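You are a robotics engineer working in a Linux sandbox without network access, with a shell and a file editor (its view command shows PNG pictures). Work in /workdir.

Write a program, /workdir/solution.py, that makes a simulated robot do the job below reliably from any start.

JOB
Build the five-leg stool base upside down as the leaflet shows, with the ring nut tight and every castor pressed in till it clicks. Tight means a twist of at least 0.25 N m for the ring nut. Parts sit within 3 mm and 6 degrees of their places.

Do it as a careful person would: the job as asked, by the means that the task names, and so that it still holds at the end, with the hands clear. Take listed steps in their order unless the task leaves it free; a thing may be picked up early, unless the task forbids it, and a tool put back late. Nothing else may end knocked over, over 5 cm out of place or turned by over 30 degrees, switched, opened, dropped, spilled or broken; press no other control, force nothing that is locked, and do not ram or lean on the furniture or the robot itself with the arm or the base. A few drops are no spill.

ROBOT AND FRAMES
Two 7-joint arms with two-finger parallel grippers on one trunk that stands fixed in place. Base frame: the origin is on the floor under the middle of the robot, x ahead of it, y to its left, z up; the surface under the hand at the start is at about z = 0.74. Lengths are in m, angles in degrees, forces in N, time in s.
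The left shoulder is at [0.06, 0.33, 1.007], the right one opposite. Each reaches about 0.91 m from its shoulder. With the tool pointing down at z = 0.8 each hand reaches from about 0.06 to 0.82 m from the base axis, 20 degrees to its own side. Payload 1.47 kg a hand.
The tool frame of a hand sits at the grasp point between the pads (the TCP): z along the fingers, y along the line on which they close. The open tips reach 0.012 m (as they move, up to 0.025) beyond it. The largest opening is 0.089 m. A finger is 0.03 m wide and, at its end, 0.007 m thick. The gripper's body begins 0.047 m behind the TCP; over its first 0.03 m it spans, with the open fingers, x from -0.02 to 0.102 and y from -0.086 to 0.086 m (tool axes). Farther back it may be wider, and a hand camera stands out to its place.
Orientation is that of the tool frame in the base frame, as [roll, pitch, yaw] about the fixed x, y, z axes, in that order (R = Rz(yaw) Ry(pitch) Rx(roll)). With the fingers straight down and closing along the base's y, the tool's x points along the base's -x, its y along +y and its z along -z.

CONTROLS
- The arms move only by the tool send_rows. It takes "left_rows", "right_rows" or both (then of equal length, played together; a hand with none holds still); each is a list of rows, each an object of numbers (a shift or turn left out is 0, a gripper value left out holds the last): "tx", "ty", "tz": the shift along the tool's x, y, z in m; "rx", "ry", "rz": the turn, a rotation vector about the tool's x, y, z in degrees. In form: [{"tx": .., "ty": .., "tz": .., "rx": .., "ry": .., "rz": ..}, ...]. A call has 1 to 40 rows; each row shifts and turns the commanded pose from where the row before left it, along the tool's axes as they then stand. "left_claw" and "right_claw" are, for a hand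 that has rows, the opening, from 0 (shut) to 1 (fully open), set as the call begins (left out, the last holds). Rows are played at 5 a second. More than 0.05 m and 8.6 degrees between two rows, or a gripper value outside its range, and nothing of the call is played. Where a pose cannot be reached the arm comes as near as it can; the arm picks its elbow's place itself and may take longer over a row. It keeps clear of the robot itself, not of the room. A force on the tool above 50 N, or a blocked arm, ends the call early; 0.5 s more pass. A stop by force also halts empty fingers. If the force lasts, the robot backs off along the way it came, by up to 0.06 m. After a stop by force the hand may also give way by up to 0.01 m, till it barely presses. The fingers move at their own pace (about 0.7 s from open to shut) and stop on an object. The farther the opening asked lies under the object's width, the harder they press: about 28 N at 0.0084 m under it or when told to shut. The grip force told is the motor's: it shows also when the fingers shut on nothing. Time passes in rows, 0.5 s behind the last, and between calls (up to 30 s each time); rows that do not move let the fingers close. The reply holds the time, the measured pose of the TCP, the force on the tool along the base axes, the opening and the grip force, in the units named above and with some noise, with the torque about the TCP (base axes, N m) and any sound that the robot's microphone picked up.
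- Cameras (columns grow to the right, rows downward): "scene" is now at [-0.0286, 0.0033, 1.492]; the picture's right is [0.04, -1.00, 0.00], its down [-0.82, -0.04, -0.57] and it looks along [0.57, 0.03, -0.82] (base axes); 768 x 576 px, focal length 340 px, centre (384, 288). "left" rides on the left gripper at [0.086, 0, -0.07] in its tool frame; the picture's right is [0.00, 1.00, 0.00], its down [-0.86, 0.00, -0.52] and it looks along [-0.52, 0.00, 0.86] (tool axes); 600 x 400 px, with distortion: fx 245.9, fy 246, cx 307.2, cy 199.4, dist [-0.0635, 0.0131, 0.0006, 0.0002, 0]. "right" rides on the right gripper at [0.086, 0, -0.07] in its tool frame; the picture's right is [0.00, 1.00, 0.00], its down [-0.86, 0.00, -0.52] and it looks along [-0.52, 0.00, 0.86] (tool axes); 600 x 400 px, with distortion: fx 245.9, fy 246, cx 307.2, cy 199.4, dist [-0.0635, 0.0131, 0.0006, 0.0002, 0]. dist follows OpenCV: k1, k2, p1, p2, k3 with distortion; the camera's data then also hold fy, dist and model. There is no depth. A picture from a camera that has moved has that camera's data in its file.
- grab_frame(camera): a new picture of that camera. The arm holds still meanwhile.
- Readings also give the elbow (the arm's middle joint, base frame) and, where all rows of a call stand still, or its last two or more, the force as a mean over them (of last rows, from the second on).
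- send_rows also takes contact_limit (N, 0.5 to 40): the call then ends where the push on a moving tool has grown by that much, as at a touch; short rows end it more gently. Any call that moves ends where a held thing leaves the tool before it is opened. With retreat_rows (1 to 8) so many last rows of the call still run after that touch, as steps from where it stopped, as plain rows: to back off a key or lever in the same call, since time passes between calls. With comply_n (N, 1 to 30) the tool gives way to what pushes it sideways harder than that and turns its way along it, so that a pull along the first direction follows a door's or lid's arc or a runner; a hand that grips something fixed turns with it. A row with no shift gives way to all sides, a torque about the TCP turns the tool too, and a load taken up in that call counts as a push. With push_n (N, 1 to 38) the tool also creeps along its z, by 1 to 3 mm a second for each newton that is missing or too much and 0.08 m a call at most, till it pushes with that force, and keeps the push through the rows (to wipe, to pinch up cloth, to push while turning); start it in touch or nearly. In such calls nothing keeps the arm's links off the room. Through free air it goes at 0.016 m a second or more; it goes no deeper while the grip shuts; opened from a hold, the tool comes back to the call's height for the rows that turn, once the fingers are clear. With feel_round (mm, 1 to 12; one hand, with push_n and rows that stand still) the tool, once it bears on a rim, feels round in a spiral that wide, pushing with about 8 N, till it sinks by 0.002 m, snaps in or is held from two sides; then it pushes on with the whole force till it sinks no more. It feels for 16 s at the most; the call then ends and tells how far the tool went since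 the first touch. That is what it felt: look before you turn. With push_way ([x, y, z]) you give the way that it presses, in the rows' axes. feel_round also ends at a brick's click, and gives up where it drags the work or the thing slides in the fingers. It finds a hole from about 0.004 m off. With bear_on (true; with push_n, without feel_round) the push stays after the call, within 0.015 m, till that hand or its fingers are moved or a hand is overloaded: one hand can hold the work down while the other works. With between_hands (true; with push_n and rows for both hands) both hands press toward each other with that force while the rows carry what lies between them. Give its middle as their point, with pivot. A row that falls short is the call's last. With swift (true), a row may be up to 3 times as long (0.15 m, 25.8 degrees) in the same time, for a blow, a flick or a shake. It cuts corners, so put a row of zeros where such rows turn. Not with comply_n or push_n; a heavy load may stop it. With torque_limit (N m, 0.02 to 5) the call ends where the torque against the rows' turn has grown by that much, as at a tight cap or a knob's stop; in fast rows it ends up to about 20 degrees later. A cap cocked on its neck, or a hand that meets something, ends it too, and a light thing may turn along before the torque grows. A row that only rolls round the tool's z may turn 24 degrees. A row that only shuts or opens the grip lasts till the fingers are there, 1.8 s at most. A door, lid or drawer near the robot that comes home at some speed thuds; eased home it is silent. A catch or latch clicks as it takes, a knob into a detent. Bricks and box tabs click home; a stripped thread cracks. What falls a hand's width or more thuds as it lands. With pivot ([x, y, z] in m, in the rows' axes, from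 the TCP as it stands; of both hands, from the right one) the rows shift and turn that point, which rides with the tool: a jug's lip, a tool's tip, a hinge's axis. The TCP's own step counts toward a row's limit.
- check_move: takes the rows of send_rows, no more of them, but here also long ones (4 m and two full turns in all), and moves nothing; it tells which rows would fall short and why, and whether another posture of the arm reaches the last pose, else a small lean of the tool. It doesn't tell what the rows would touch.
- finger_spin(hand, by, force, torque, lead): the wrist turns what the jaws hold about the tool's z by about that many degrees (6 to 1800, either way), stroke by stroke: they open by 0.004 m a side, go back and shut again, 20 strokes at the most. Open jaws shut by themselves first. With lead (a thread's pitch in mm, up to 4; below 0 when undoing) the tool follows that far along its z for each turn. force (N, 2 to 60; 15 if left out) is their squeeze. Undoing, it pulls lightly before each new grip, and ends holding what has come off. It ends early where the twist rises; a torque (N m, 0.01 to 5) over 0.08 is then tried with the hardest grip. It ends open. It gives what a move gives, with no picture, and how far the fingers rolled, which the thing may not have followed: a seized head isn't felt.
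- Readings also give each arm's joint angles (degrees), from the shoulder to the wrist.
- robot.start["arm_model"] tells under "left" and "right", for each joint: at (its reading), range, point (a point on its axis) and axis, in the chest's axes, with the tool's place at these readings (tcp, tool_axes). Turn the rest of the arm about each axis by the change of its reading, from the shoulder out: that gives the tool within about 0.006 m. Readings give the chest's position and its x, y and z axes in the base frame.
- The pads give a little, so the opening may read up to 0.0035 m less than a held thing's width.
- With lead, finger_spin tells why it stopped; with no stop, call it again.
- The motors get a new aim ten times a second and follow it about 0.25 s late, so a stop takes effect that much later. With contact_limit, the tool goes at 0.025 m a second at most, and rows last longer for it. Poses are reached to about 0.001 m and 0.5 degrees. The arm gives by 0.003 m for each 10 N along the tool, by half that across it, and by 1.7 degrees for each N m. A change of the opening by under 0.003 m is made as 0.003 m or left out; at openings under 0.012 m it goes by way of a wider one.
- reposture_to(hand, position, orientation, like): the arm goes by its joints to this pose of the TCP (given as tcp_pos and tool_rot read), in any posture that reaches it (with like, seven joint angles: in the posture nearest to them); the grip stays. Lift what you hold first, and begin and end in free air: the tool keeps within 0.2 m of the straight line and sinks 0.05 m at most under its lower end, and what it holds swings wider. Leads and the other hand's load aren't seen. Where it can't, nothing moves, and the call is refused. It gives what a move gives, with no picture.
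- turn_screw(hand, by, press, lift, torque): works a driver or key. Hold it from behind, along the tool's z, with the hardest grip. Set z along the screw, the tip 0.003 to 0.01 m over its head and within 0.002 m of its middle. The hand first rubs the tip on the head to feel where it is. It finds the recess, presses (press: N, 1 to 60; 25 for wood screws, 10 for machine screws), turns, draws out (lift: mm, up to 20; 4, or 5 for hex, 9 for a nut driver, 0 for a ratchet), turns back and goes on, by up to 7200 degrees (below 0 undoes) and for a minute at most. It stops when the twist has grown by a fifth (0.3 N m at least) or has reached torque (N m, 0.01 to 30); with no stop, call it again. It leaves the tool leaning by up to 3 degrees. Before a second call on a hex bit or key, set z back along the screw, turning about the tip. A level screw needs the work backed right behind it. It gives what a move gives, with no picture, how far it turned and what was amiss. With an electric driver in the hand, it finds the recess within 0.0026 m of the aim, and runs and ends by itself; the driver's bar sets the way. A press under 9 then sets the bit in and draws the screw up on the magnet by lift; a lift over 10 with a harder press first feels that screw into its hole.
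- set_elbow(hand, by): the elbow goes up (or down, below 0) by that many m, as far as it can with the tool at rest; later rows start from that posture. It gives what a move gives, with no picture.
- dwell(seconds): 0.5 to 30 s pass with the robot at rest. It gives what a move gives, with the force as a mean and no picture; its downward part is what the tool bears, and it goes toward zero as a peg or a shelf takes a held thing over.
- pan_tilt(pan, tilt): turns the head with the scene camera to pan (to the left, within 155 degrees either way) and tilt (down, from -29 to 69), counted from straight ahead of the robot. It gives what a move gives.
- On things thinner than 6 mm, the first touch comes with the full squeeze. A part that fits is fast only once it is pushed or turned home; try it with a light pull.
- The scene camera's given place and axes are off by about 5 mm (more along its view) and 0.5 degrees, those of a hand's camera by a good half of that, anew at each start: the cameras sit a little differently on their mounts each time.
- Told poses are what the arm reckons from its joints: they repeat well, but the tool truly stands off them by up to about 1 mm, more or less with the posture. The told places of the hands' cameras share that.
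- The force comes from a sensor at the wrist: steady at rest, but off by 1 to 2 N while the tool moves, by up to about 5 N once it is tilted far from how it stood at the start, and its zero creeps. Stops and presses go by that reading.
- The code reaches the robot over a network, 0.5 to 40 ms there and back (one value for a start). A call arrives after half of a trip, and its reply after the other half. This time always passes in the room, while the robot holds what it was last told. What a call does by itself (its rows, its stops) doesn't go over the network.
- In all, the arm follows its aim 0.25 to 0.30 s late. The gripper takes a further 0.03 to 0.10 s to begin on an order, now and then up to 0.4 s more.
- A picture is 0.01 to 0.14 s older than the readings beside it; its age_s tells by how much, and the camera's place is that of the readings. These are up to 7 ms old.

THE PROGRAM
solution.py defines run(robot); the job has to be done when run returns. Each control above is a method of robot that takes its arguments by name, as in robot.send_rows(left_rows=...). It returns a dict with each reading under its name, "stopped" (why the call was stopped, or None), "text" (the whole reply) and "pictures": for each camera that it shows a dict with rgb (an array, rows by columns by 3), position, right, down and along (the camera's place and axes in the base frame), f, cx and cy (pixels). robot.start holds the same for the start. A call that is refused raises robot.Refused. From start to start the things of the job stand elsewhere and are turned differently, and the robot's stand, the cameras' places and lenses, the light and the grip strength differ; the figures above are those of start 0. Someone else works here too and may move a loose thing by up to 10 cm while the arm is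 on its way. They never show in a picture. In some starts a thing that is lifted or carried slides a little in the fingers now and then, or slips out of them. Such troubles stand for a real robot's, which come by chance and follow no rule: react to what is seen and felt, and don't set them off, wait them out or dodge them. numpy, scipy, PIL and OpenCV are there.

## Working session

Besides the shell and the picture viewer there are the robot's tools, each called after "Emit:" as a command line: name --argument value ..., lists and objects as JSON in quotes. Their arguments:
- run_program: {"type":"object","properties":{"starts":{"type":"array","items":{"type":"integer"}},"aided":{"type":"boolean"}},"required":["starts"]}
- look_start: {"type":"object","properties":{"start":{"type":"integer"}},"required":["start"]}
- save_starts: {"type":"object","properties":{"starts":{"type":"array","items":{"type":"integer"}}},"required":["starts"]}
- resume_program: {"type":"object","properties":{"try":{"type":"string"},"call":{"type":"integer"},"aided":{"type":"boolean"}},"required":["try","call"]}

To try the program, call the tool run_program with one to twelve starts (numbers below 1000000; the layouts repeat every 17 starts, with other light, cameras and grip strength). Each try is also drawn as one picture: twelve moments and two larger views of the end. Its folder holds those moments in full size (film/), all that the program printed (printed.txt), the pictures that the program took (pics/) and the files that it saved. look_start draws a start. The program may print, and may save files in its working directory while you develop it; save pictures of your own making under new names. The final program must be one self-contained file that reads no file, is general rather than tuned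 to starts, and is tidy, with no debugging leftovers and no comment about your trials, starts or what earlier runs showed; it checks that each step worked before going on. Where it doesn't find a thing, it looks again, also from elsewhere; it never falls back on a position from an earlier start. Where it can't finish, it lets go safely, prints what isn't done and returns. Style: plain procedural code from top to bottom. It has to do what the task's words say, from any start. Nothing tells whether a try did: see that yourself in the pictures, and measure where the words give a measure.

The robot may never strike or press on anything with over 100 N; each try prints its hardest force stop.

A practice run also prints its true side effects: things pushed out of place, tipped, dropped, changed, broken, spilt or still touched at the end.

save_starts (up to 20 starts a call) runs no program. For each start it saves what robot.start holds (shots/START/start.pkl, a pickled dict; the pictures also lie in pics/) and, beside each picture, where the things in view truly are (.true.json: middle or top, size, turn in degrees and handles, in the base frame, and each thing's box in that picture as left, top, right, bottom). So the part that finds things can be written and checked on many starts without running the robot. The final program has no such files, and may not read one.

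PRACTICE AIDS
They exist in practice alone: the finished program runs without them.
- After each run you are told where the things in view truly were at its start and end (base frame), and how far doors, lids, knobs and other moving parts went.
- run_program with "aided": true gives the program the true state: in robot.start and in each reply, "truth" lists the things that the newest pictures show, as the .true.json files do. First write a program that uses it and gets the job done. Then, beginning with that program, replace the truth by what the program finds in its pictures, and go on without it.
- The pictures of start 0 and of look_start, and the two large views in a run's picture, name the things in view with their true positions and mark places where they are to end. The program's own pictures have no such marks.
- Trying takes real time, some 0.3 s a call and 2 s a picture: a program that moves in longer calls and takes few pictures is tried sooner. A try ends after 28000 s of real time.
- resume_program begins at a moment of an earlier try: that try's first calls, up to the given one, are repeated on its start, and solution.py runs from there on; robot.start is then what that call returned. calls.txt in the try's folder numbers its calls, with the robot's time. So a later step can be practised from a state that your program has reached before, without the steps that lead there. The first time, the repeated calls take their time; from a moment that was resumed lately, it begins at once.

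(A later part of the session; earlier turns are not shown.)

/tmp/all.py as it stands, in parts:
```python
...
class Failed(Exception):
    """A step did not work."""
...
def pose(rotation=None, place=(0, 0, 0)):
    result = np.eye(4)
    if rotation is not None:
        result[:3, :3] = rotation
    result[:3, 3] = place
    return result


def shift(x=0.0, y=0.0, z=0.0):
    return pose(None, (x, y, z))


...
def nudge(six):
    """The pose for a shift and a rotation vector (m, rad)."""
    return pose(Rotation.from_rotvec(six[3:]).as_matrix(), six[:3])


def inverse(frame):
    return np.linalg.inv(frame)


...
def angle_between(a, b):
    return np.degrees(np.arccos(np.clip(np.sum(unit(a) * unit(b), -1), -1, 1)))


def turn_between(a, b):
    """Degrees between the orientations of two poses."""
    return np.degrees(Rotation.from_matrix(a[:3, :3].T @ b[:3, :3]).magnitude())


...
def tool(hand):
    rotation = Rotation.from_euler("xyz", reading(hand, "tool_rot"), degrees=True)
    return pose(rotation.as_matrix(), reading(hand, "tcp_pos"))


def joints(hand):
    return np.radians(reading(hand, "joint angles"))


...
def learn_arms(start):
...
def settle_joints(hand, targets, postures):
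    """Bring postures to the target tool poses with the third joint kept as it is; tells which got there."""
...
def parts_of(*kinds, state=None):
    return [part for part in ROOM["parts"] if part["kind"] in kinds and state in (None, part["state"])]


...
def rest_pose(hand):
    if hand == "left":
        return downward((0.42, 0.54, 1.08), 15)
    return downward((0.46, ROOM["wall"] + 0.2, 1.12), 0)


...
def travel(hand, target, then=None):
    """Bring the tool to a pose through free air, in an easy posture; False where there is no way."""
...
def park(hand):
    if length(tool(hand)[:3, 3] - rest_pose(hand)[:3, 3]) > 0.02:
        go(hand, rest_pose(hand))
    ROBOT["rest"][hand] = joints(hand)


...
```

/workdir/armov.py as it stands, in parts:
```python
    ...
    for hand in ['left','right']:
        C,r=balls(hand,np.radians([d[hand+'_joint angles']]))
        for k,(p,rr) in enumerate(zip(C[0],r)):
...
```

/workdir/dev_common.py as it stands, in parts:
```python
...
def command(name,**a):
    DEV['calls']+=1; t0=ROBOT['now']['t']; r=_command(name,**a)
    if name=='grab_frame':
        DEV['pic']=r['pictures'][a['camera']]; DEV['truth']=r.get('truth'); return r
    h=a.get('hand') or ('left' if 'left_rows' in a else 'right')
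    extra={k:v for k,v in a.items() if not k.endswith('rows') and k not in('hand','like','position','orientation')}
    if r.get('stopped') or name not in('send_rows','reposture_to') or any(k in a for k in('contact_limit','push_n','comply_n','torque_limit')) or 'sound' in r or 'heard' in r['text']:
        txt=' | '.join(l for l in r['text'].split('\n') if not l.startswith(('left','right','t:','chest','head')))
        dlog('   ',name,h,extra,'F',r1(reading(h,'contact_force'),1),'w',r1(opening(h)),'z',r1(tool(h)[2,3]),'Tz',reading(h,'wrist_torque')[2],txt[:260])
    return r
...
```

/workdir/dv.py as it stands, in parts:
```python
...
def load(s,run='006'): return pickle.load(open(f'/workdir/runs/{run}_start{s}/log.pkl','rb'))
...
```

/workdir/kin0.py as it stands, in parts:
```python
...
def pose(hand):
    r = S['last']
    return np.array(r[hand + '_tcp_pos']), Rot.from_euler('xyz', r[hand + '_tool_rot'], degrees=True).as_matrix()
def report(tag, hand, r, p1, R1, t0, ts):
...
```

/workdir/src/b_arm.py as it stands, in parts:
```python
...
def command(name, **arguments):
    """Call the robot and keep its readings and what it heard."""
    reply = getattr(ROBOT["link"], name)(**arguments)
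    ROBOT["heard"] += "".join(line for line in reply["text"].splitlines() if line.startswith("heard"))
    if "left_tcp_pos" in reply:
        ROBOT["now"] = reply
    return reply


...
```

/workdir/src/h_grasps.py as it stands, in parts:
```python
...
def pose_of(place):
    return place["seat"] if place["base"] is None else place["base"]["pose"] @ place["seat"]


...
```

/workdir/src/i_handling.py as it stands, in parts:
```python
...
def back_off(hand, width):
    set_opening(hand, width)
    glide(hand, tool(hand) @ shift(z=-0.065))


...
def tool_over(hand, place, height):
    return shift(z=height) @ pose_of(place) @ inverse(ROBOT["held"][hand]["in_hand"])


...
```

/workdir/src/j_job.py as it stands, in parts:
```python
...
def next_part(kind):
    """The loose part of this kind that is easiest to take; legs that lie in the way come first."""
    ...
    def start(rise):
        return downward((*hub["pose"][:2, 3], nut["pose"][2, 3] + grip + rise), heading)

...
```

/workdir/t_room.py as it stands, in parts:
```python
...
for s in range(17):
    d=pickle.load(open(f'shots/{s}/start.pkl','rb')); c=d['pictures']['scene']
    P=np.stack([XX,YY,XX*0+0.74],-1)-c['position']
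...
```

```bash
cd /workdir; cat src/j_*.py
```

```text
# ---------------------------------------------------------------- the survey

COUNTS = {"tray": 1, "board": 1, "hub": 1, "plate": 1, "nut": 1, "leg": 5, "insert": 5, "castor": 5}


def guess_room(view):
    """The table's front edge and the wall at its right, roughly, from the head's first picture."""
    xs, ys = np.arange(0.12, 1.2, 0.003), np.arange(-0.75, 0.8, 0.003)
    spots = pixels(view, apply(inverse(camera_of(view)), grid_of(xs, ys, ROOM["table"])))
    image = np.log(sample(view["rgb"].astype(np.float32), spots).mean(2) + 10)
    step = np.median(ndimage.gaussian_filter1d(image[:, (ys > -0.15) & (ys < 0.3)], 1, axis=0, order=1), axis=1)
    front = xs[(xs < 0.5) & (step >= min(0.08, step[xs < 0.5].max()))][-1]
    crease = np.median(ndimage.gaussian_filter1d(image[(xs > front + 0.02) & (xs < front + 0.75)], 2.5, order=2), axis=0)
    ROOM.update(front=front, wall=ys[np.argmax(crease * (ys < -0.42))] + 0.012,
                leaflet=shift(front + 0.44, 0.05, ROOM["table"]) @ turn(Y, 30))


def measure_room(volume):
    """The front edge, the wall and the leaflet, from the pictures of the whole table."""
    edges = volume["paints"][PAINTS.index("edge"), 0]
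    xs, ys = (low + VOXEL * np.arange(size) for low, size in zip(volume["low"], edges.shape))
    across = np.median(edges[:, (ys > -0.2) & (ys < 0.4)], 1) * (np.abs(xs - ROOM["front"]) < 0.03)
    along = np.median(edges[(xs > ROOM["front"]) & (xs < ROOM["front"] + 0.5)], 0) * (np.abs(ys - ROOM["wall"]) < 0.03)
    if across.max() > 40:
        ROOM["front"] = xs[across > across.max() / 2][-1] - 0.004
    if along.max() > 20:
        ROOM["wall"] = ys[along > along.max() / 2].mean() + 0.003
    frames = [frame for _, frame in guesses(volume, "leaflet") if frame[0, 3] > ROOM["front"] + 0.35]
    if frames:
        leaflet = {"kind": "leaflet", "pose": frames[0]}
        ROOM["leaflet"] = refit(leaflet, volume["views"], (10, 10, 1, 0.2, 1, 3), (16, 10, 6, 3))["pose"]


def note_parts(volume, *kinds):
    """Add the parts of these kinds that are still missing, as far as the pictures show them."""
    for kind in kinds:
        if len(parts_of(kind)) < COUNTS[kind]:
            ROOM["parts"] += find(volume, kind, COUNTS[kind] - len(parts_of(kind)), things_but())


def missing_kinds():
    return [kind for kind, count in COUNTS.items() if len(parts_of(kind)) < count]


def look_for_missing(views):
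    """Look more closely at one stretch of the table after another while parts are missing."""
    for x, y in ((0.1, ROOM["wall"] + 0.12), (0.38, ROOM["wall"] + 0.12), (0.42, -0.15), (0.1, -0.1),
                 (0.42, 0.45), (0.12, 0.5), (0.3, 0.15)):
        if missing_kinds():
            point = np.array([ROOM["front"] + x, y, ROOM["table"]])
            views = views + look_around(nearer_hand(point), point, 0.3, 3)
            note_parts(paint_volume(views, point[:2] - 0.22, point[:2] + 0.22), *missing_kinds())


def survey():
    """Find the room and all the parts, and learn from the hub and the flat parts how the cameras sit."""
    for _ in range(3):
        ROOM["parts"] = []
        views = look_everywhere()
        volume = whole_table(views)
        measure_room(volume)
        note_parts(volume, "hub")
        for hub in parts_of("hub"):
            close = [view for hand in HANDS for view in look_around(hand, middle_of(hub), 0.23, 4)]
            if close and all(refit(hub, [view], (4, 4, 4, 1, 1, 3), CLOSE_UP)["share"] > 0.35 for view in close):
                views += close
                calibrate(views, [hub])
                note_parts(whole_table(views), *BOARDS, "plate", "nut", "leg")
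                calibrate(views, [part for part in parts_of("hub", "plate", "nut", "leg") if part["firm"]])
                note_parts(whole_table(views), *COUNTS)
                look_for_missing(views)
                return
    raise Failed("the hub is not to be found")


# ---------------------------------------------------------------- the steps

def choose_site():
    """Where to build: clear of other things, on the table, and with every socket in easy reach."""
    sites = np.array([shift(x, y, ROOM["table"]) @ turn(Z, yaw) for x in ROOM["front"] + np.arange(0.18, 0.32, 0.01)
                      for y in np.arange(-0.08, 0.2, 0.01) for yaw in range(0, 72, 6)])
    points = apply(sites, np.array([(seat @ shift(x, 0, 0.008))[:3, 3] for seat in LEG_SEATS
                                    for x in np.linspace(0.02, 0.2024, 10)]))
    sockets = points[:, 9::10]

    def short(values, least, scale):
        return (np.maximum(0, least - values) / scale) ** 2

    cost = short(gap_to(parts_of(*BOARDS), points).min(1), 0.036, 0.006)
    cost += short(sockets[..., 0].min(1), ROOM["front"] + 0.015, 0.01)
    cost += short(room_gap(sockets + 0.12 * Z).min(1), 0.11, 0.025)
    for part in parts_of("plate", "nut", "insert", "castor"):
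        cost += np.minimum(8, short(gap_to([part], points, 0.05).min(1), 0.045, 0.008))
    cost += short(gap_to(parts_of("leg"), sites[:, :3, 3] + 0.01 * Z, 0.1), 0.09, 0.005)
    reaches = [length((sockets - shoulder(hand))[..., :2]) for hand in HANDS]
    left, right = (short(0.66, reach, 0.08) + short(reach, 0.34, 0.06) for reach in reaches)
    return sites[np.argmin(cost + np.minimum(left + 1.5, right).sum(1))]


def persist(step, choose):
    """Do a step with a part, and try again after a mishap."""
    for _ in range(6):
        part = choose()
        try:
            step(part)
            return
        except Failed as trouble:
            print(f"Trying again: {trouble}.")
        for _ in range(3):
            try:
                recover(part)
                break
            except Failed as trouble:
                print(f"Trying again: {trouble}.")
    raise Failed(f"the {part['kind']} could not be fitted")


def next_part(kind):
    """The loose part of this kind that is easiest to take; legs that lie in the way come first."""
    if not parts_of(kind, state="loose"):
        note_parts(whole_table(look_everywhere()), kind)
        look_for_missing([])
    loose, ghosts = parts_of(kind, state="loose"), [{"kind": "leg", "pose": pose_of(slot)} for slot in free_slots()]
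    require(loose, f"a {kind} is not to be found")

    def trouble(part):
        cost = (pick_efforts(part) + STOP_COST * ~used_to(GRASPS[kind], "fit")).min()
        return cost + 200 * gap_to(ghosts, apply(part["pose"], MODELS[kind]["skin"][:200]), 0.03).min()

    return min(loose, key=trouble) if loose[1:] else loose[0]


def free_slots():
    hub = parts_of("hub")[0]
    slots = [place_at(seat, hub) for seat in LEG_SEATS]
    return [slot for slot in slots if all(leg["kind"] != "leg" or turn_between(leg["pose"], pose_of(slot)) > 30
                                          for leg in riders_of(hub))]


def next_leg_for(kind):
    """The leg that still lacks a part of this kind and is hardest for the right hand to reach."""
    legs = [leg for leg in parts_of("leg") if all(rider["kind"] != kind for rider in riders_of(leg))]
    return max(legs, key=lambda leg: length((leg["pose"] @ SOCKET)[:3, 3] - shoulder("right")))


def any_way_round(seat, base):
    return [place_at(seat @ turn(Z, angle), base) for angle in ROUND]


def height_over_seat(hand, part, place):
    """How far a part that was let go stands over its place, by the pictures; None where they don't show it."""
    views = [look(hand)]
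    for _ in range(2):
        part["pose"] = pose_of(place)
        see(place["base"], views)
        fits = [refit({"kind": part["kind"], "pose": shift(z=height) @ pose_of(place)}, views,
                      (0.4, 0.4, 3, 0.3, 0.3, 1), (6, 3, 2.5), things_but(part)) for height in (0, 0.005, 0.01)]
        fit = max(fits, key=lambda fit: fit["share"])
        if fit["share"] > 0.33:
            return fit["pose"][2, 3] - pose_of(place)[2, 3]
        views = look_around(hand, pose_of(place)[:3, 3], 0.24, 2)
    return None


def note_built(part, place):
    part.update(pose=pose_of(place), base=place["base"], state="built", firm=True)


def set_hub(hub):
    site = choose_site()
    put(*bring(hub, [place_at(site @ turn(Z, 72 * k)) for k in range(5)]))
    require(length((hub["pose"] - site)[:3, 3]) < 0.01, "the hub is not at its place")


def drop_in(part, goals):
    """Lower a leg or the plate into its place, and see that it lies there."""
    hand, place = bring(part, goals)
    line_up(hand, place)
    lower(hand, place, 0.004)
    let_go(hand)
    height = height_over_seat(hand, part, place)
    require(height is not None and height < 0.0025, f"the {part['kind']} does not lie in its place")
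    note_built(part, place)


def fit_leg(leg):
    def gap(slot, things):
        return gap_to(things, apply(pose_of(slot), MODELS["leg"]["skin"][:400])).min()

    others = without(parts_of("leg", "plate", "nut", "insert", "castor", state="loose"), leg)
    while all(gap(slot, others) < 0.006 for slot in free_slots()):
        put_aside(min(others, key=lambda thing: gap(free_slots()[0], [thing])))
    drop_in(leg, [slot for slot in free_slots() if gap(slot, others) >= 0.006])


def fit_plate(plate):
    drop_in(plate, any_way_round(shift(z=0.046), parts_of("hub")[0]))


def start_nut(nut):
    hand, place = bring(nut, any_way_round(shift(z=0.074), parts_of("hub")[0]))
    line_up(hand, place)
    lower(hand, place, 0.005)
    let_go(hand)
    height = height_over_seat(hand, nut, place)
    require(height is not None and height < 0.003, "the nut does not lie on its thread")
    note_built(nut, {**place, "seat": shift(z=height) @ place["seat"]})


def steady(leg, frame, hands):
    """Shut a hand round the outer half of a leg that is to lie at frame; returns that hand."""
    grasps = [{**grasp, "open": grasp["open"] + 0.014} for grasp in GRASPS["leg"] if abs(grasp["pose"][1, 2]) < 0.01
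              and grasp["pose"][0, 3] > 0.12 and grasp["pose"][0, 2] < 0.01]
    cost = efforts([frame], grasps, things_but(leg))[:, 0] - [2 * grasp["cost"] for grasp in grasps]
    cost[[hand not in hands for hand in HANDS]] = np.inf
    require(np.isfinite(cost.min()), "a leg cannot be held")
    side, best = np.unravel_index(cost.argmin(), cost.shape)
    hand, target = HANDS[side], frame @ grasps[best]["pose"]
    park(other(hand))
    set_opening(hand, grasps[best]["open"])
    go(hand, target @ shift(z=-0.075), target)
    close_in(hand, target)
    require(opening(hand) > 0.02, "the leg was not gripped")
    return hand


def screw_nut(nut):
    """One hand holds a leg while the other turns the nut down, stroke by stroke, till it is tight."""
    hub, hand = nut["base"], "right"
    leg = max(parts_of("leg"), key=lambda leg: leg["pose"][1, 0])
    helper = steady(leg, leg["pose"], [other(hand)])
    grip = GRASPS["nut"][0]["pose"][2, 3]
    heading = heading_of(hub["pose"][:3, 3] - shoulder(hand)) + 120

    def start(rise):
        return downward((*hub["pose"][:2, 3], nut["pose"][2, 3] + grip + rise), heading)

    set_opening(hand, 0.07)
    go(hand, start(0.06), start(0))
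    close_in(hand, start(0))
    for _ in range(16):
        require(abs(opening(hand) - 0.055) < 0.004, "the nut was not gripped")
        before = tool(hand)[2, 3]
        stopped = play(hand, [{"rz": 6}] * 40, push_n=2, torque_limit=0.2)
        nut["pose"] = shift(z=tool(hand)[2, 3] - before) @ nut["pose"]
        if stopped and twist_up(hand):
            break
        set_opening(hand, 0.07)
        require(swing(hand, start(0), postures_for(hand, start(0)[None], near=joints(hand))[0][0]), "the wrist is stuck")
        set_opening(hand, 0)
    else:
        raise Failed("the nut does not get tight")
    back_off(hand, 0.07)
    height = height_over_seat(hand, nut, place_at(shift(z=0.062), hub))
    park(hand)
    back_off(helper, 0.055)
    require(height is not None and height < 0.002, "the nut is not down on the plate")


def twist_up(hand):
    """Turn on in small steps till the wrist keeps a twist well over the one asked for."""
    twists = []
    for _ in range(10):
        play(hand, [{"rz": 1}] * 2 + [{}] * 3)
        twists.append(reading(hand, "wrist_torque")[2])
        if min(twists[-2:]) > 0.4 and twists[1:]:
            return True
    return False


def fit_insert(insert):
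    leg = next_leg_for("insert")
    hand, place = bring(insert, any_way_round(INSERT_SEAT @ shift(z=0.01), leg))
    line_up(hand, place)
    lower(hand, place, 0.0)
    let_go(hand)
    place = place_at(INSERT_SEAT, leg)
    height = height_over_seat(hand, insert, place)
    if height is not None and height > 0.0012:
        press_down(hand, (pose_of(place) @ shift(z=0.0311))[:3, 3], 12)
        height = height_over_seat(hand, insert, place)
    require(height is not None and height < 0.002, "the insert is not in its socket")
    note_built(insert, place)


def press_down(hand, point, force):
    """Press on a point with the shut fingertips."""
    frame = pose(tool(hand)[:3, :3])
    tip = np.array([-0.012 * np.sign(frame[2, 0]) * (abs(frame[2, 0]) > 0.1), 0, tip_reach(0)])
    frame = shift(*(point - frame[:3, :3] @ tip)) @ frame
    set_opening(hand, 0)
    glide(hand, shift(z=0.02) @ frame)
    glide(hand, shift(z=-0.015) @ frame, step=0.003, contact_limit=force)
    back_off(hand, 0.05)


def fit_castor(castor):
    leg = next_leg_for("castor")
    goals = [place_at(CASTOR_SEAT @ turn(Z, swivel), leg, 1.5 * (swivel != 0)) for swivel in ROUND]
    hand, place = bring(castor, goals)
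    line_up(hand, place)
    ROBOT["heard"] = ""
    lower(hand, place, 0.0)
    for force in (30, 38):
        if "snap" not in ROBOT["heard"]:
            glide(hand, shift(z=-0.03) @ tool(hand), step=0.002, contact_limit=force)
    require("snap" in ROBOT["heard"], "the castor did not click")
    let_go(hand)
    note_built(castor, place)


def see_stool():
    """Find each leg afresh, and the hub by the legs' necks; returns the legs with the poses that they should have."""
    hub, legs = parts_of("hub")[0], parts_of("leg")
    views = [view for hand in HANDS for view in look_around(hand, hub["pose"][:3, 3] + 0.03 * Z, 0.33, 2)]
    for leg in legs:
        riders = riders_of(leg)
        fits = [refit({"kind": "leg", "pose": hub["pose"] @ turn(Z, yaw) @ inverse(hub["pose"]) @ leg["pose"]}, views,
                      (2, 2, 0.05, 0.02, 0.02, 2), (8, 4, 2.5), things_but(leg)) for yaw in (0, -2.5, 2.5, -6, 6)]
        fit = max(fits, key=lambda fit: fit["share"])
        require(fit["share"] > 0.3, "a leg does not show in its slot")
        move(leg, fit["pose"])
    necks = np.array([(leg["pose"] @ shift(0.018))[:3, 3] for leg in legs])
    centre = necks.mean(0)
    yaws = np.array([heading_of(neck - centre) for neck in necks])
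    slips = (yaws - heading_of(hub["pose"][:3, 0]) + 36) % 72 - 36
    return [(leg, shift(*centre) @ turn(Z, yaw - slip + slips.mean()) @ shift(0.035))
            for leg, yaw, slip in zip(legs, yaws, slips)]


def straighten_legs():
    """The legs have some play in their slots: bring those that have swung back to the middle of it."""
    for _ in range(3):
        crooked = [(leg, frame) for leg, frame in see_stool() if turn_between(leg["pose"], frame) > 0.8]
        if not crooked:
            return
        for leg, frame in crooked:
            back_off(steady(leg, frame, HANDS), 0.05)
            move(leg, frame)


def give_up():
    """Set down whatever is still held, gently."""
    for hand in list(ROBOT["held"]):
        glide(hand, shift(z=ROOM["table"] - tool(hand)[2, 3]) @ tool(hand), step=0.005, contact_limit=4)
        let_go(hand)


def begin(robot):
    ROBOT.update(link=robot, now=robot.start, mount={camera: np.eye(4) for camera in (*HANDS, "scene")})
    learn_arms(robot.start)
    guess_room(make_view("scene", robot.start["pictures"]["scene"]))
    travel("left", rest_pose("left"))
    park("right")
    park("left")


STEPS = [("hub", set_hub)] + [("leg", fit_leg)] * 5 + [("plate", fit_plate), ("nut", start_nut)]


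def run(robot):
    try:
        begin(robot)
        survey()
        for kind, step in STEPS:
            persist(step, lambda: next_part(kind))
        persist(screw_nut, lambda: parts_of("nut")[0])
        straighten_legs()
        for kind, step in [("insert", fit_insert)] * 5 + [("castor", fit_castor)] * 5:
            persist(step, lambda: next_part(kind))
        straighten_legs()
        print("The stool base is built.")
    except Failed as trouble:
        print(f"Not done: {trouble}.")
        give_up()
    for hand in HANDS:
        travel(hand, rest_pose(hand))
```

View /workdir/start0/pics/000_scene.png

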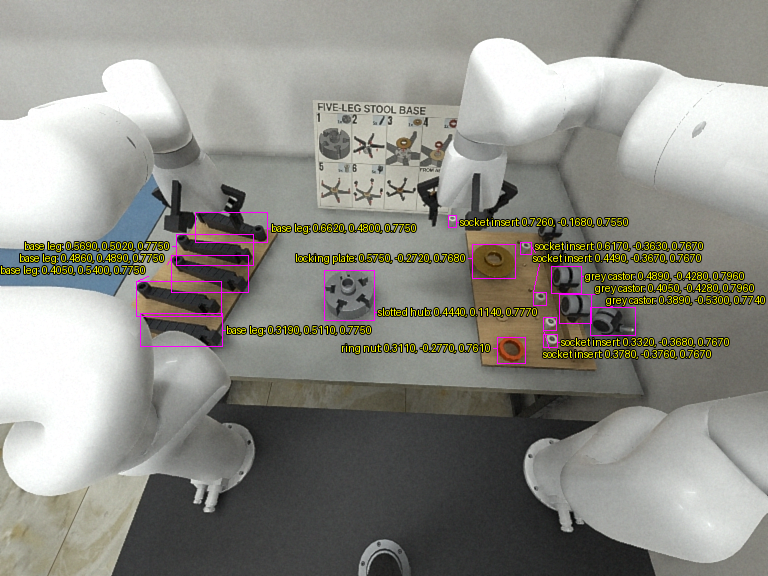

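```bash
cd /workdir; cat dv.py; cat t6.py; ls v | head -50; head -60 v/truth.txt
```

```text
import pickle, json, glob, sys, time
for f in sorted(glob.glob('/workdir/src/[a-z]_*.py')): exec(compile(open(f).read(),f,'exec'))
def load(s,run='006'): return pickle.load(open(f'/workdir/runs/{run}_start{s}/log.pkl','rb'))
def loadpic(f):
    d=json.load(open(f[:-4]+'.json')); d={k:(np.array(v) if isinstance(v,list) else v) for k,v in d.items()}
    d['rgb']=cv2.imread(f)[:,:,::-1].copy(); d['hand']=f[:-4].split('_')[-1]; return d
def things(L,name):
    seen={}
    for p in L:
        for t in p['truth'] or []:
            if name in t['name']: seen[tuple(t['centre'])]=t
    return [seen[k] for k in sorted(seen)]
def gam(rgb,g=0.7): return (255*(rgb[:,:,::-1]/255.)**g).astype(np.uint8)
def grid(ims,cols,out):
    h=max(i.shape[0] for i in ims); w=max(i.shape[1] for i in ims)
    M=np.zeros((h*((len(ims)+cols-1)//cols),w*cols,3),np.uint8)
    for k,i in enumerate(ims): M[k//cols*h:k//cols*h+i.shape[0],k%cols*w:k%cols*w+i.shape[1]]=i
    cv2.imwrite(out,M)
def rawproj(p,P):
    P=P-p['position']; z=P@p['along']; x=P@p['right']/z; y=P@p['down']/z
    if 'dist' in p:
        k1,k2,p1,p2,k3=p['dist']; r=x*x+y*y; g=1+k1*r+k2*r*r
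        x,y=x*g+2*p1*x*y+p2*(r+2*x*x),y*g+p1*(r+2*y*y)+2*p2*x*y
    return np.stack([x*p['f']+p['cx'],y*p.get('fy',p['f'])+p['cy']],-1)
def crop(p,c,size,px=400):
    uv=rawproj(p,np.array(c)); h=size*p['f']/((np.array(c)-p['position'])@p['along'])/2; s=px/(2*h)
    M=np.array([[s,0,px/2-s*uv[0]],[0,s,px/2-s*uv[1]]]); return cv2.warpAffine(gam(p['rgb']),M,(px,px),flags=cv2.INTER_CUBIC)
def views_of(s,run='006'):
    L=load(s,run); st=pickle.load(open(f'/workdir/shots/{s%17}/start.pkl','rb')); learn_arms(st); V=[]
    ROBOT['mount']={c:np.eye(4) for c in ('left','right','scene')}
    for p in L:
        ROBOT['now']=p.get('now',st); v=make_view(p['hand'],p); v['tag']=p['tag']; v['pic']=p; V.append(v)
    return L,V
def overlay(view,parts,c=None,size=None,px=500,others=()):
    cam=camera_of(view); p=view['pic']
    if c is None: s=px/600; M=np.array([[s,0,0],[0,s,0]]); sh=(px,int(view['rgb'].shape[0]*s))
    else:
        l=apply(inverse(cam),np.array(c)[None])[0]; uv=pixels(view,l); s=px/(size*p['f']/l[2]); M=np.array([[s,0,px/2-s*uv[0]],[0,s,px/2-s*uv[1]]]); sh=(px,px)
    im=cv2.warpAffine(gam(p['rgb']),M,sh,flags=cv2.INTER_CUBIC)
    for part in parts:
        T=inverse(cam)@part['pose']; pts,_=seen_edges(view,part['kind'],T,others)
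        for u in pixels(view,apply(T,pts))@M[:,:2].T+M[:,2]: cv2.circle(im,(int(u[0]*8),int(u[1]*8)),8,(0,0,255),-1,cv2.LINE_AA,3)
    return im
exec(open('dv.py').read())
CAL=pickle.load(open('cal.pkl','rb'))
def setup(s,cal=True):
    L,V=views_of(s)
    if cal and s in CAL: ROBOT['mount'].update(CAL[s][1])
    p=things(L,'plate')[0]['centre']; ROOM.update(front=p[0]-.335,wall=p[1]-.293,parts=[]); ROOM['leaflet']=shift(2,0,0)
    return L,[v for v in V if v['tag']=='survey'],V
def six(T): return np.round(T[:3,3]*1000,1).tolist()+np.round(Rotation.from_matrix(T[:3,:3]).as_rotvec(degrees=True),2).tolist()
if __name__=='__main__':
  ims=[]; R={}
  for s in map(int,sys.argv[1:]):
    L,V,ALL=setup(s,False); t=time.process_time(); vol=paint_volume(V,(ROOM['front']-.1,ROOM['wall']-.04),(ROOM['front']+.7,.8))
    G=guesses(vol,'leaflet'); G=[g for g in G if g[1][0,3]>ROOM['front']+.35]; f=refit({'kind':'leaflet','pose':G[0][1]},V,(10,10,1,.2,1,3),(16,10,6,3)); ROOM['leaflet']=f['pose']
    print(s); TH=ROOM['parts']; hub=find(vol,'hub',1,[]); HV=[v for v in ALL if v['tag']=='hub']; calibrate(HV+V,hub); print(len(HV),[six(inverse(CAL[s][1][h])@ROBOT['mount'][h]) for h in HANDS])
    V=V+HV; vol=paint_volume(V,(ROOM['front']-.1,ROOM['wall']-.04),(ROOM['front']+.7,.8))
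    for k,n in dict(tray=1,board=1,hub=1,plate=1,nut=1,leg=5,insert=5,castor=5).items():
        if k=='castor':
            t2=time.process_time(); calibrate(V,[p for p in TH if p['firm'] and p['kind'] not in BOARDS]); print('cal cpu',round(time.process_time()-t2,1),end='')
            print([six(inverse(CAL[s][1][h])@ROBOT['mount'][h]) for h in HANDS])
        t1=time.process_time(); F=find(vol,k,n,list(TH)); T=[x['centre'] for x in things(L,k) if x['name'].endswith(k)]; TH+=F
        print('  ',k,len(T),' '.join('%.2f/%.2f%s(%.0f)'%(f['share'],f['tint'],'F'*f['firm'],min(99,1000*min([length(apply(f['pose'],(MODELS[k]['skin'].max(0)+MODELS[k]['skin'].min(0))[None]/2)[0]-c) for c in T],default=1))) for f in F),'cpu %.0f'%(time.process_time()-t1),end=';' if n==1 else '\n')
    for p in TH:
        if p['kind'] in('castor','insert','nut') and not p['firm']:
            im=overlay(best_views(V,middle_of(p),1)[0],[p],middle_of(p),.12,160); cv2.putText(im,f"{s} {p['share']:.2f}",(3,14),0,.5,(0,255,255)); ims.append(im)
    print('   cpu',round(time.process_time()-t,1)); R[s]=(dict(ROOM),TH); pickle.dump(R[s],open(f'v/found{s}.pkl','wb'))
  grid(ims,11,f'v/m{sys.argv[1]}.png')
a.png
a.txt
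b.png
b.txt
c.png
found0.pkl
found11.pkl
found12.pkl
found13.pkl
found14.pkl
found16.pkl
found2.pkl
found3.pkl
found5.pkl
found7.pkl
found8.pkl
leaf.png
m.png
m0.png
m1.png
m2.png
m8.png
truth.txt
start 0
   base leg [0.319, 0.511, 0.775] [0.215, 0.036, 0.046] 80.0 0 [0.752, 0.797] 
   base leg [0.405, 0.54, 0.775] [0.215, 0.036, 0.046] 77.0 0 [0.752, 0.797] 
   base leg [0.486, 0.489, 0.775] [0.215, 0.036, 0.046] 71.0 0 [0.752, 0.797] 
   base leg [0.569, 0.502, 0.775] [0.215, 0.036, 0.046] 77.0 0 [0.752, 0.797] 
   base leg [0.662, 0.48, 0.775] [0.215, 0.036, 0.046] -107.0 0 [0.752, 0.797] 
   grey castor [0.389, -0.53, 0.774] [0.055, 0.048, 0.083] 49.0 129 [0.726, 0.821] 
   grey castor [0.405, -0.428, 0.796] [0.055, 0.048, 0.083] 0.0 3 [0.753, 0.839] 
   grey castor [0.489, -0.428, 0.796] [0.055, 0.048, 0.083] 0.0 3 [0.753, 0.839] 
   locking plate [0.575, -0.272, 0.768] [0.114, 0.114, 0.016] -90.0 0 [0.76, 0.776] 
   ring nut [0.311, -0.277, 0.761] [0.055, 0.055, 0.018] 162.0 0 [0.752, 0.77] 
   slotted hub [0.444, 0.114, 0.777] [0.124, 0.124, 0.075] 144.0 0 [0.74, 0.815] 
   socket insert [0.332, -0.368, 0.767] [0.023, 0.023, 0.031] -10.0 0 [0.752, 0.783] 
   socket insert [0.378, -0.376, 0.767] [0.023, 0.023, 0.031] -123.0 0 [0.752, 0.783] 
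   socket insert [0.449, -0.367, 0.767] [0.023, 0.023, 0.031] -149.0 0 [0.752, 0.783] 
   socket insert [0.617, -0.363, 0.767] [0.023, 0.023, 0.031] 46.0 0 [0.752, 0.783] 
   socket insert [0.726, -0.168, 0.755] [0.023, 0.023, 0.031] 6.0 0 [0.74, 0.771] 
start 1
   base leg [0.305, 0.474, 0.775] [0.215, 0.036, 0.046] 64.0 0 [0.752, 0.797] 
   base leg [0.403, 0.516, 0.775] [0.215, 0.036, 0.046] 85.0 0 [0.752, 0.797] 
   base leg [0.453, 0.433, 0.775] [0.215, 0.036, 0.046] 89.0 0 [0.752, 0.797] 
   base leg [0.569, 0.471, 0.775] [0.215, 0.036, 0.046] -81.0 0 [0.752, 0.797] 
   base leg [0.654, 0.496, 0.775] [0.215, 0.036, 0.046] 85.0 0 [0.752, 0.797] 
   grey castor [0.311, -0.428, 0.796] [0.055, 0.048, 0.083] 0.0 3 [0.753, 0.839] 
   grey castor [0.395, -0.428, 0.796] [0.055, 0.048, 0.083] 0.0 3 [0.753, 0.839] 
   grey castor [0.479, -0.428, 0.796] [0.055, 0.048, 0.083] 0.0 3 [0.753, 0.839] 
   locking plate [0.565, -0.272, 0.768] [0.114, 0.114, 0.016] -90.0 0 [0.76, 0.776] 
   ring nut [0.35, -0.162, 0.749] [0.055, 0.055, 0.018] 53.0 0 [0.74, 0.758] 
   slotted hub [0.469, 0.121, 0.777] [0.124, 0.124, 0.075] 106.0 0 [0.74, 0.815] 
   socket insert [0.307, -0.358, 0.767] [0.023, 0.023, 0.031] -90.0 0 [0.752, 0.783] 
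   socket insert [0.365, -0.361, 0.767] [0.023, 0.023, 0.031] 93.0 0 [0.752, 0.783] 
   socket insert [0.454, -0.363, 0.767] [0.023, 0.023, 0.031] 111.0 0 [0.752, 0.783] 
   socket insert [0.547, -0.371, 0.767] [0.023, 0.023, 0.031] -68.0 0 [0.752, 0.783] 
   socket insert [0.695, -0.19, 0.755] [0.023, 0.023, 0.031] -134.0 0 [0.74, 0.771] 
start 2
   base leg [0.275, 0.572, 0.775] [0.215, 0.036, 0.046] 67.0 0 [0.752, 0.797] 
   base leg [0.372, 0.548, 0.775] [0.215, 0.036, 0.046] 90.0 0 [0.752, 0.797] 
   base leg [0.453, 0.588, 0.775] [0.215, 0.036, 0.046] 87.0 0 [0.752, 0.797] 
   base leg [0.54, 0.549, 0.775] [0.215, 0.036, 0.046] 90.0 0 [0.752, 0.797] 
   base leg [0.66, 0.408, 0.773] [0.215, 0.036, 0.046] 66.0 7 [0.737, 0.809] 
   grey castor [0.328, -0.343, 0.787] [0.055, 0.048, 0.083] -83.0 122 [0.742, 0.833] 
   grey castor [0.413, -0.371, 0.791] [0.055, 0.048, 0.083] -87.0 10 [0.745, 0.837] 
   grey castor [0.489, -0.378, 0.796] [0.055, 0.048, 0.083] 0.0 3 [0.753, 0.839] 
   locking plate [0.575, -0.222, 0.768] [0.114, 0.114, 0.016] -90.0 0 [0.76, 0.776] 
   ring nut [0.288, -0.161, 0.758] [0.055, 0.055, 0.018] -163.0 21 [0.738, 0.778] 
   slotted hub [0.457, 0.141, 0.777] [0.124, 0.124, 0.075] -135.0 0 [0.74, 0.815] 
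   socket insert [0.244, -0.319, 0.75] [0.023, 0.023, 0.031] 80.0 81 [0.732, 0.768] 
   socket insert [0.318, -0.288, 0.762] [0.023, 0.023, 0.031] -55.0 81 [0.748, 0.777] 
   socket insert [0.401, -0.308, 0.767] [0.023, 0.023, 0.031] -90.0 0 [0.752, 0.783] 
   socket insert [0.579, -0.324, 0.767] [0.023, 0.023, 0.031] -76.0 0 [0.752, 0.783] 
   socket insert [0.662, -0.116, 0.75] [0.023, 0.023, 0.031] -175.0 81 [0.732, 0.768] 
start 3
   base leg [0.394, 0.509, 0.775] [0.215, 0.036, 0.046] 84.0 0 [0.752, 0.797] 
   base leg [0.51, 0.5, 0.775] [0.215, 0.036, 0.046] 94.0 0 [0.752, 0.797] 
   base leg [0.594, 0.506, 0.775] [0.215, 0.036, 0.046] 94.0 0 [0.752, 0.797] 
   base leg [0.678, 0.512, 0.775] [0.215, 0.036, 0.046] 94.0 0 [0.752, 0.797] 
   base leg [0.8, 0.435, 0.775] [0.215, 0.036, 0.046] 54.0 0 [0.752, 0.797] 
   grey castor [0.464, -0.52, 0.774] [0.055, 0.048, 0.083] 148.0 129 [0.726, 0.821] 
   grey castor [0.505, -0.428, 0.796] [0.055, 0.048, 0.083] 0.0 3 [0.753, 0.839] 
   grey castor [0.589, -0.428, 0.796] [0.055, 0.048, 0.083] 0.0 3 [0.753, 0.839] 
```

```bash
cd /workdir; cat > mock.py <<'EOF'
import pickle, glob, sys, time, traceback
for f in sorted(glob.glob('/workdir/src/[a-z]_*.py')): exec(compile(open(f).read(),f,'exec'))
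class Mock:
    class Refused(Exception): pass
    def __init__(s,st): s.start=dict(st); s.now={k:v for k,v in st.items() if k!='pictures'}; s.now.update(text='',stopped=None); s.n=0; s.expect=0; s.swings=0; s.rad=0
    def put(s,h,T,q):
        s.now=dict(s.now); s.now[h+'_tcp_pos']=T[:3,3].tolist(); s.now[h+'_tool_rot']=Rotation.from_matrix(T[:3,:3]).as_euler('xyz',degrees=True).tolist(); s.now[h+'_joint angles']=np.degrees(q).tolist()
    def reposture_to(s,hand,position,orientation,like):
        s.swings+=1; s.rad+=np.abs(np.radians(like)-joints(hand)).max()
        s.put(hand,pose(Rotation.from_euler('xyz',orientation,degrees=True).as_matrix(),position),np.radians(like)); s.now.update(text='',stopped=None); return s.now
    def send_rows(s,**a):
        h='left' if 'left_rows' in a else 'right'; T=tool(h); q=joints(h)[None]; s.n+=1
        for r in a[h+'_rows']:
            if r:
                T=T@nudge([r.get(k,0) for k in('tx','ty','tz')]+[np.radians(r.get(k,0)) for k in('rx','ry','rz')]); q,ok=settle_joints(h,T[None],q)
                if not ok[0]: print('   !! rows out of reach',h,T[:3,3].round(3)); break
        s.put(h,T,q[0]); s.now.update(text='heard: snap',stopped=None)
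        if h+'_claw' in a: s.now[h+'_gripper_width']=a[h+'_claw']*FULL_OPENING or s.expect
        return s.now
look=lambda c:None
see=lambda p,v:True
def see_held(h,v): p=ROBOT['held'][h]; p['pose']=tool(h)@p['in_hand']
height_over_seat=lambda *a:0.0
def hunt(p): raise Failed('hunt')
_pick=pick
def pick(h,p,g):
    ROBOT['link'].expect=g['width']; T=p['pose']@g['pose']
    print(f"   pick {h} {p['kind']} at {p['pose'][:3,3].round(2)} {g['use']} cost {g['cost']:.1f} lean {angle_between(T[:3,2],-Z):.0f}",end=''); _pick(h,p,g)
    d=inverse(p['in_hand'])@inverse(g['pose']); 
    if turn_between(p['in_hand'],inverse(g['pose']))>1: print(' (turned %.0f -> lean in part %.0f)'%(turn_between(p['in_hand'],inverse(g['pose'])),np.degrees(np.arcsin(p['in_hand'][1,2]))),end='')
_lu=line_up
def line_up(h,pl):
    T=tool_over(h,pl,0); print(f" -> {(pl['base'] or {}).get('kind')} {pose_of(pl)[:3,3].round(2)} lean {angle_between(T[:3,2],-Z):.0f} cost {pl['cost']:.1f}"); _lu(h,pl)
_st=steady
def steady(*a): ROBOT['link'].expect=.03; r=_st(*a); ROBOT['link'].expect=.055; return r
def screw(nut):
    leg=max(parts_of('leg'),key=lambda l:l['pose'][1,0]); h=steady(leg,leg['pose'],['left']); nut['pose']=shift(z=-.012)@nut['pose']; back_off(h,.055)
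    for leg in parts_of('leg'): h=steady(leg,leg['pose'],HANDS); back_off(h,.05); print('  steady',h,end='')
    print()
for s in map(int,sys.argv[1:]):
    room,parts=pickle.load(open(f'v/found{s}.pkl','rb')); ROOM.update(room); ROOM['parts']=parts
    for p in parts: p.setdefault('shunned',[]); p.setdefault('base',None); p.setdefault('state','loose')
    st=pickle.load(open(f'shots/{s}/start.pkl','rb')); R=Mock(st); ROBOT.update(link=R,now=R.now,held={},rest={}); learn_arms(st)
    print('=====',s,'front',round(ROOM['front'],3),'wall',round(ROOM['wall'],3),{k:len(parts_of(k)) for k in COUNTS})
    t0=time.process_time()
    try:
        travel('left',rest_pose('left')); park('right'); park('left')
        for kind,step in STEPS+[('nut',None)]+[('insert',fit_insert)]*5+[('castor',fit_castor)]*5:
            t=time.process_time()
            if step is None: screw(parts_of('nut')[0]); continue
            if not parts_of(kind,state='loose'): print('  no',kind); continue
            p=next_part(kind); step(p)
            if time.process_time()-t>6: print('      cpu',round(time.process_time()-t,1))
    except Exception: print(); traceback.print_exc(limit=-3,file=sys.stdout)
    print('total cpu',round(time.process_time()-t0),'rows calls',R.n,'swings',R.swings,'rad',round(R.rad))
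EOF
OMP_NUM_THREADS=1 python3 mock.py 16 2>&1 | tail -60
```

```text
===== 16 front 0.281 wall -0.514 {'tray': 1, 'board': 1, 'hub': 1, 'plate': 1, 'nut': 1, 'leg': 5, 'insert': 5, 'castor': 5}
   pick left hub at [0.54 0.2  0.74] fit cost 0.0 lean 0 -> None [0.53 0.09 0.74] lean 0 cost 0.0
   pick left leg at [0.53 0.37 0.75] fit cost 0.0 lean 0 -> hub [0.56 0.1  0.74] lean 0 cost 0.0
   pick left leg at [0.62 0.38 0.75] fit cost 0.0 lean 0 -> hub [0.51 0.06 0.74] lean 0 cost 0.0
   pick left leg at [0.7  0.39 0.75] fit cost 0.0 lean 0 -> hub [0.5  0.1  0.74] lean 0 cost 0.0
   pick left leg at [0.45 0.38 0.75] fit cost 0.0 lean 0 -> hub [0.53 0.12 0.74] lean 0 cost 0.0
   pick left leg at [0.36 0.37 0.75] fit cost 0.0 lean 0 -> hub [0.55 0.06 0.74] lean 0 cost 0.0
   pick right plate at [ 0.62 -0.22  0.76] fit cost 0.0 lean 0 -> hub [0.53 0.09 0.79] lean 0 cost 0.0
   pick left nut at [ 0.32 -0.1   0.74] fit cost 0.0 lean 0 -> hub [0.53 0.09 0.81] lean 0 cost 0.0
  steady right  steady left  steady right  steady left  steady left
   pick left insert at [ 0.57 -0.3   0.75] fit cost 0.5 lean 30 -> leg [0.75 0.19 0.77] lean 30 cost 0.0
   pick right insert at [ 0.7  -0.31  0.75] fit cost 0.5 lean 30 -> leg [0.51 0.33 0.77] lean 30 cost 0.0
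   pick right insert at [ 0.53 -0.31  0.75] fit cost 0.0 lean 0 -> leg [ 0.69 -0.09  0.77] lean 0 cost 0.0
   pick right insert at [ 0.47 -0.31  0.75] fit cost 0.0 lean 0 -> leg [0.3  0.14 0.77] lean 0 cost 0.0
   pick right insert at [ 0.39 -0.33  0.75] fit cost 0.0 lean 0 -> leg [ 0.41 -0.12  0.77] lean 0 cost 0.0
   pick right castor at [ 0.52 -0.41  0.75] fit cost 0.0 lean 7 -> leg [ 0.41 -0.12  0.77] lean 0 cost 3.5
   pick left castor at [ 0.41 -0.12  0.76] fit cost 0.2 lean 15 -> leg [0.75 0.19 0.76] lean 15 cost 0.0
      cpu 6.9
   pick right castor at [ 0.62 -0.41  0.75] fit cost 0.5 lean 41 -> leg [0.51 0.33 0.76] lean 30 cost 1.5
   pick right castor at [ 0.35 -0.38  0.75] fit cost 0.5 lean 7 -> leg [ 0.69 -0.09  0.76] lean 30 cost 1.5
   pick right castor at [ 0.43 -0.39  0.75] fit cost 0.2 lean 23 -> leg [0.3  0.14 0.76] lean 15 cost 0.0
   pick right castor at [ 0.75 -0.46  0.76] fit cost 1.8 lean 54 -> leg [ 0.41 -0.12  0.76] lean 15 cost 0.0
total cpu 27 rows calls 232 swings 65 rad 114
```

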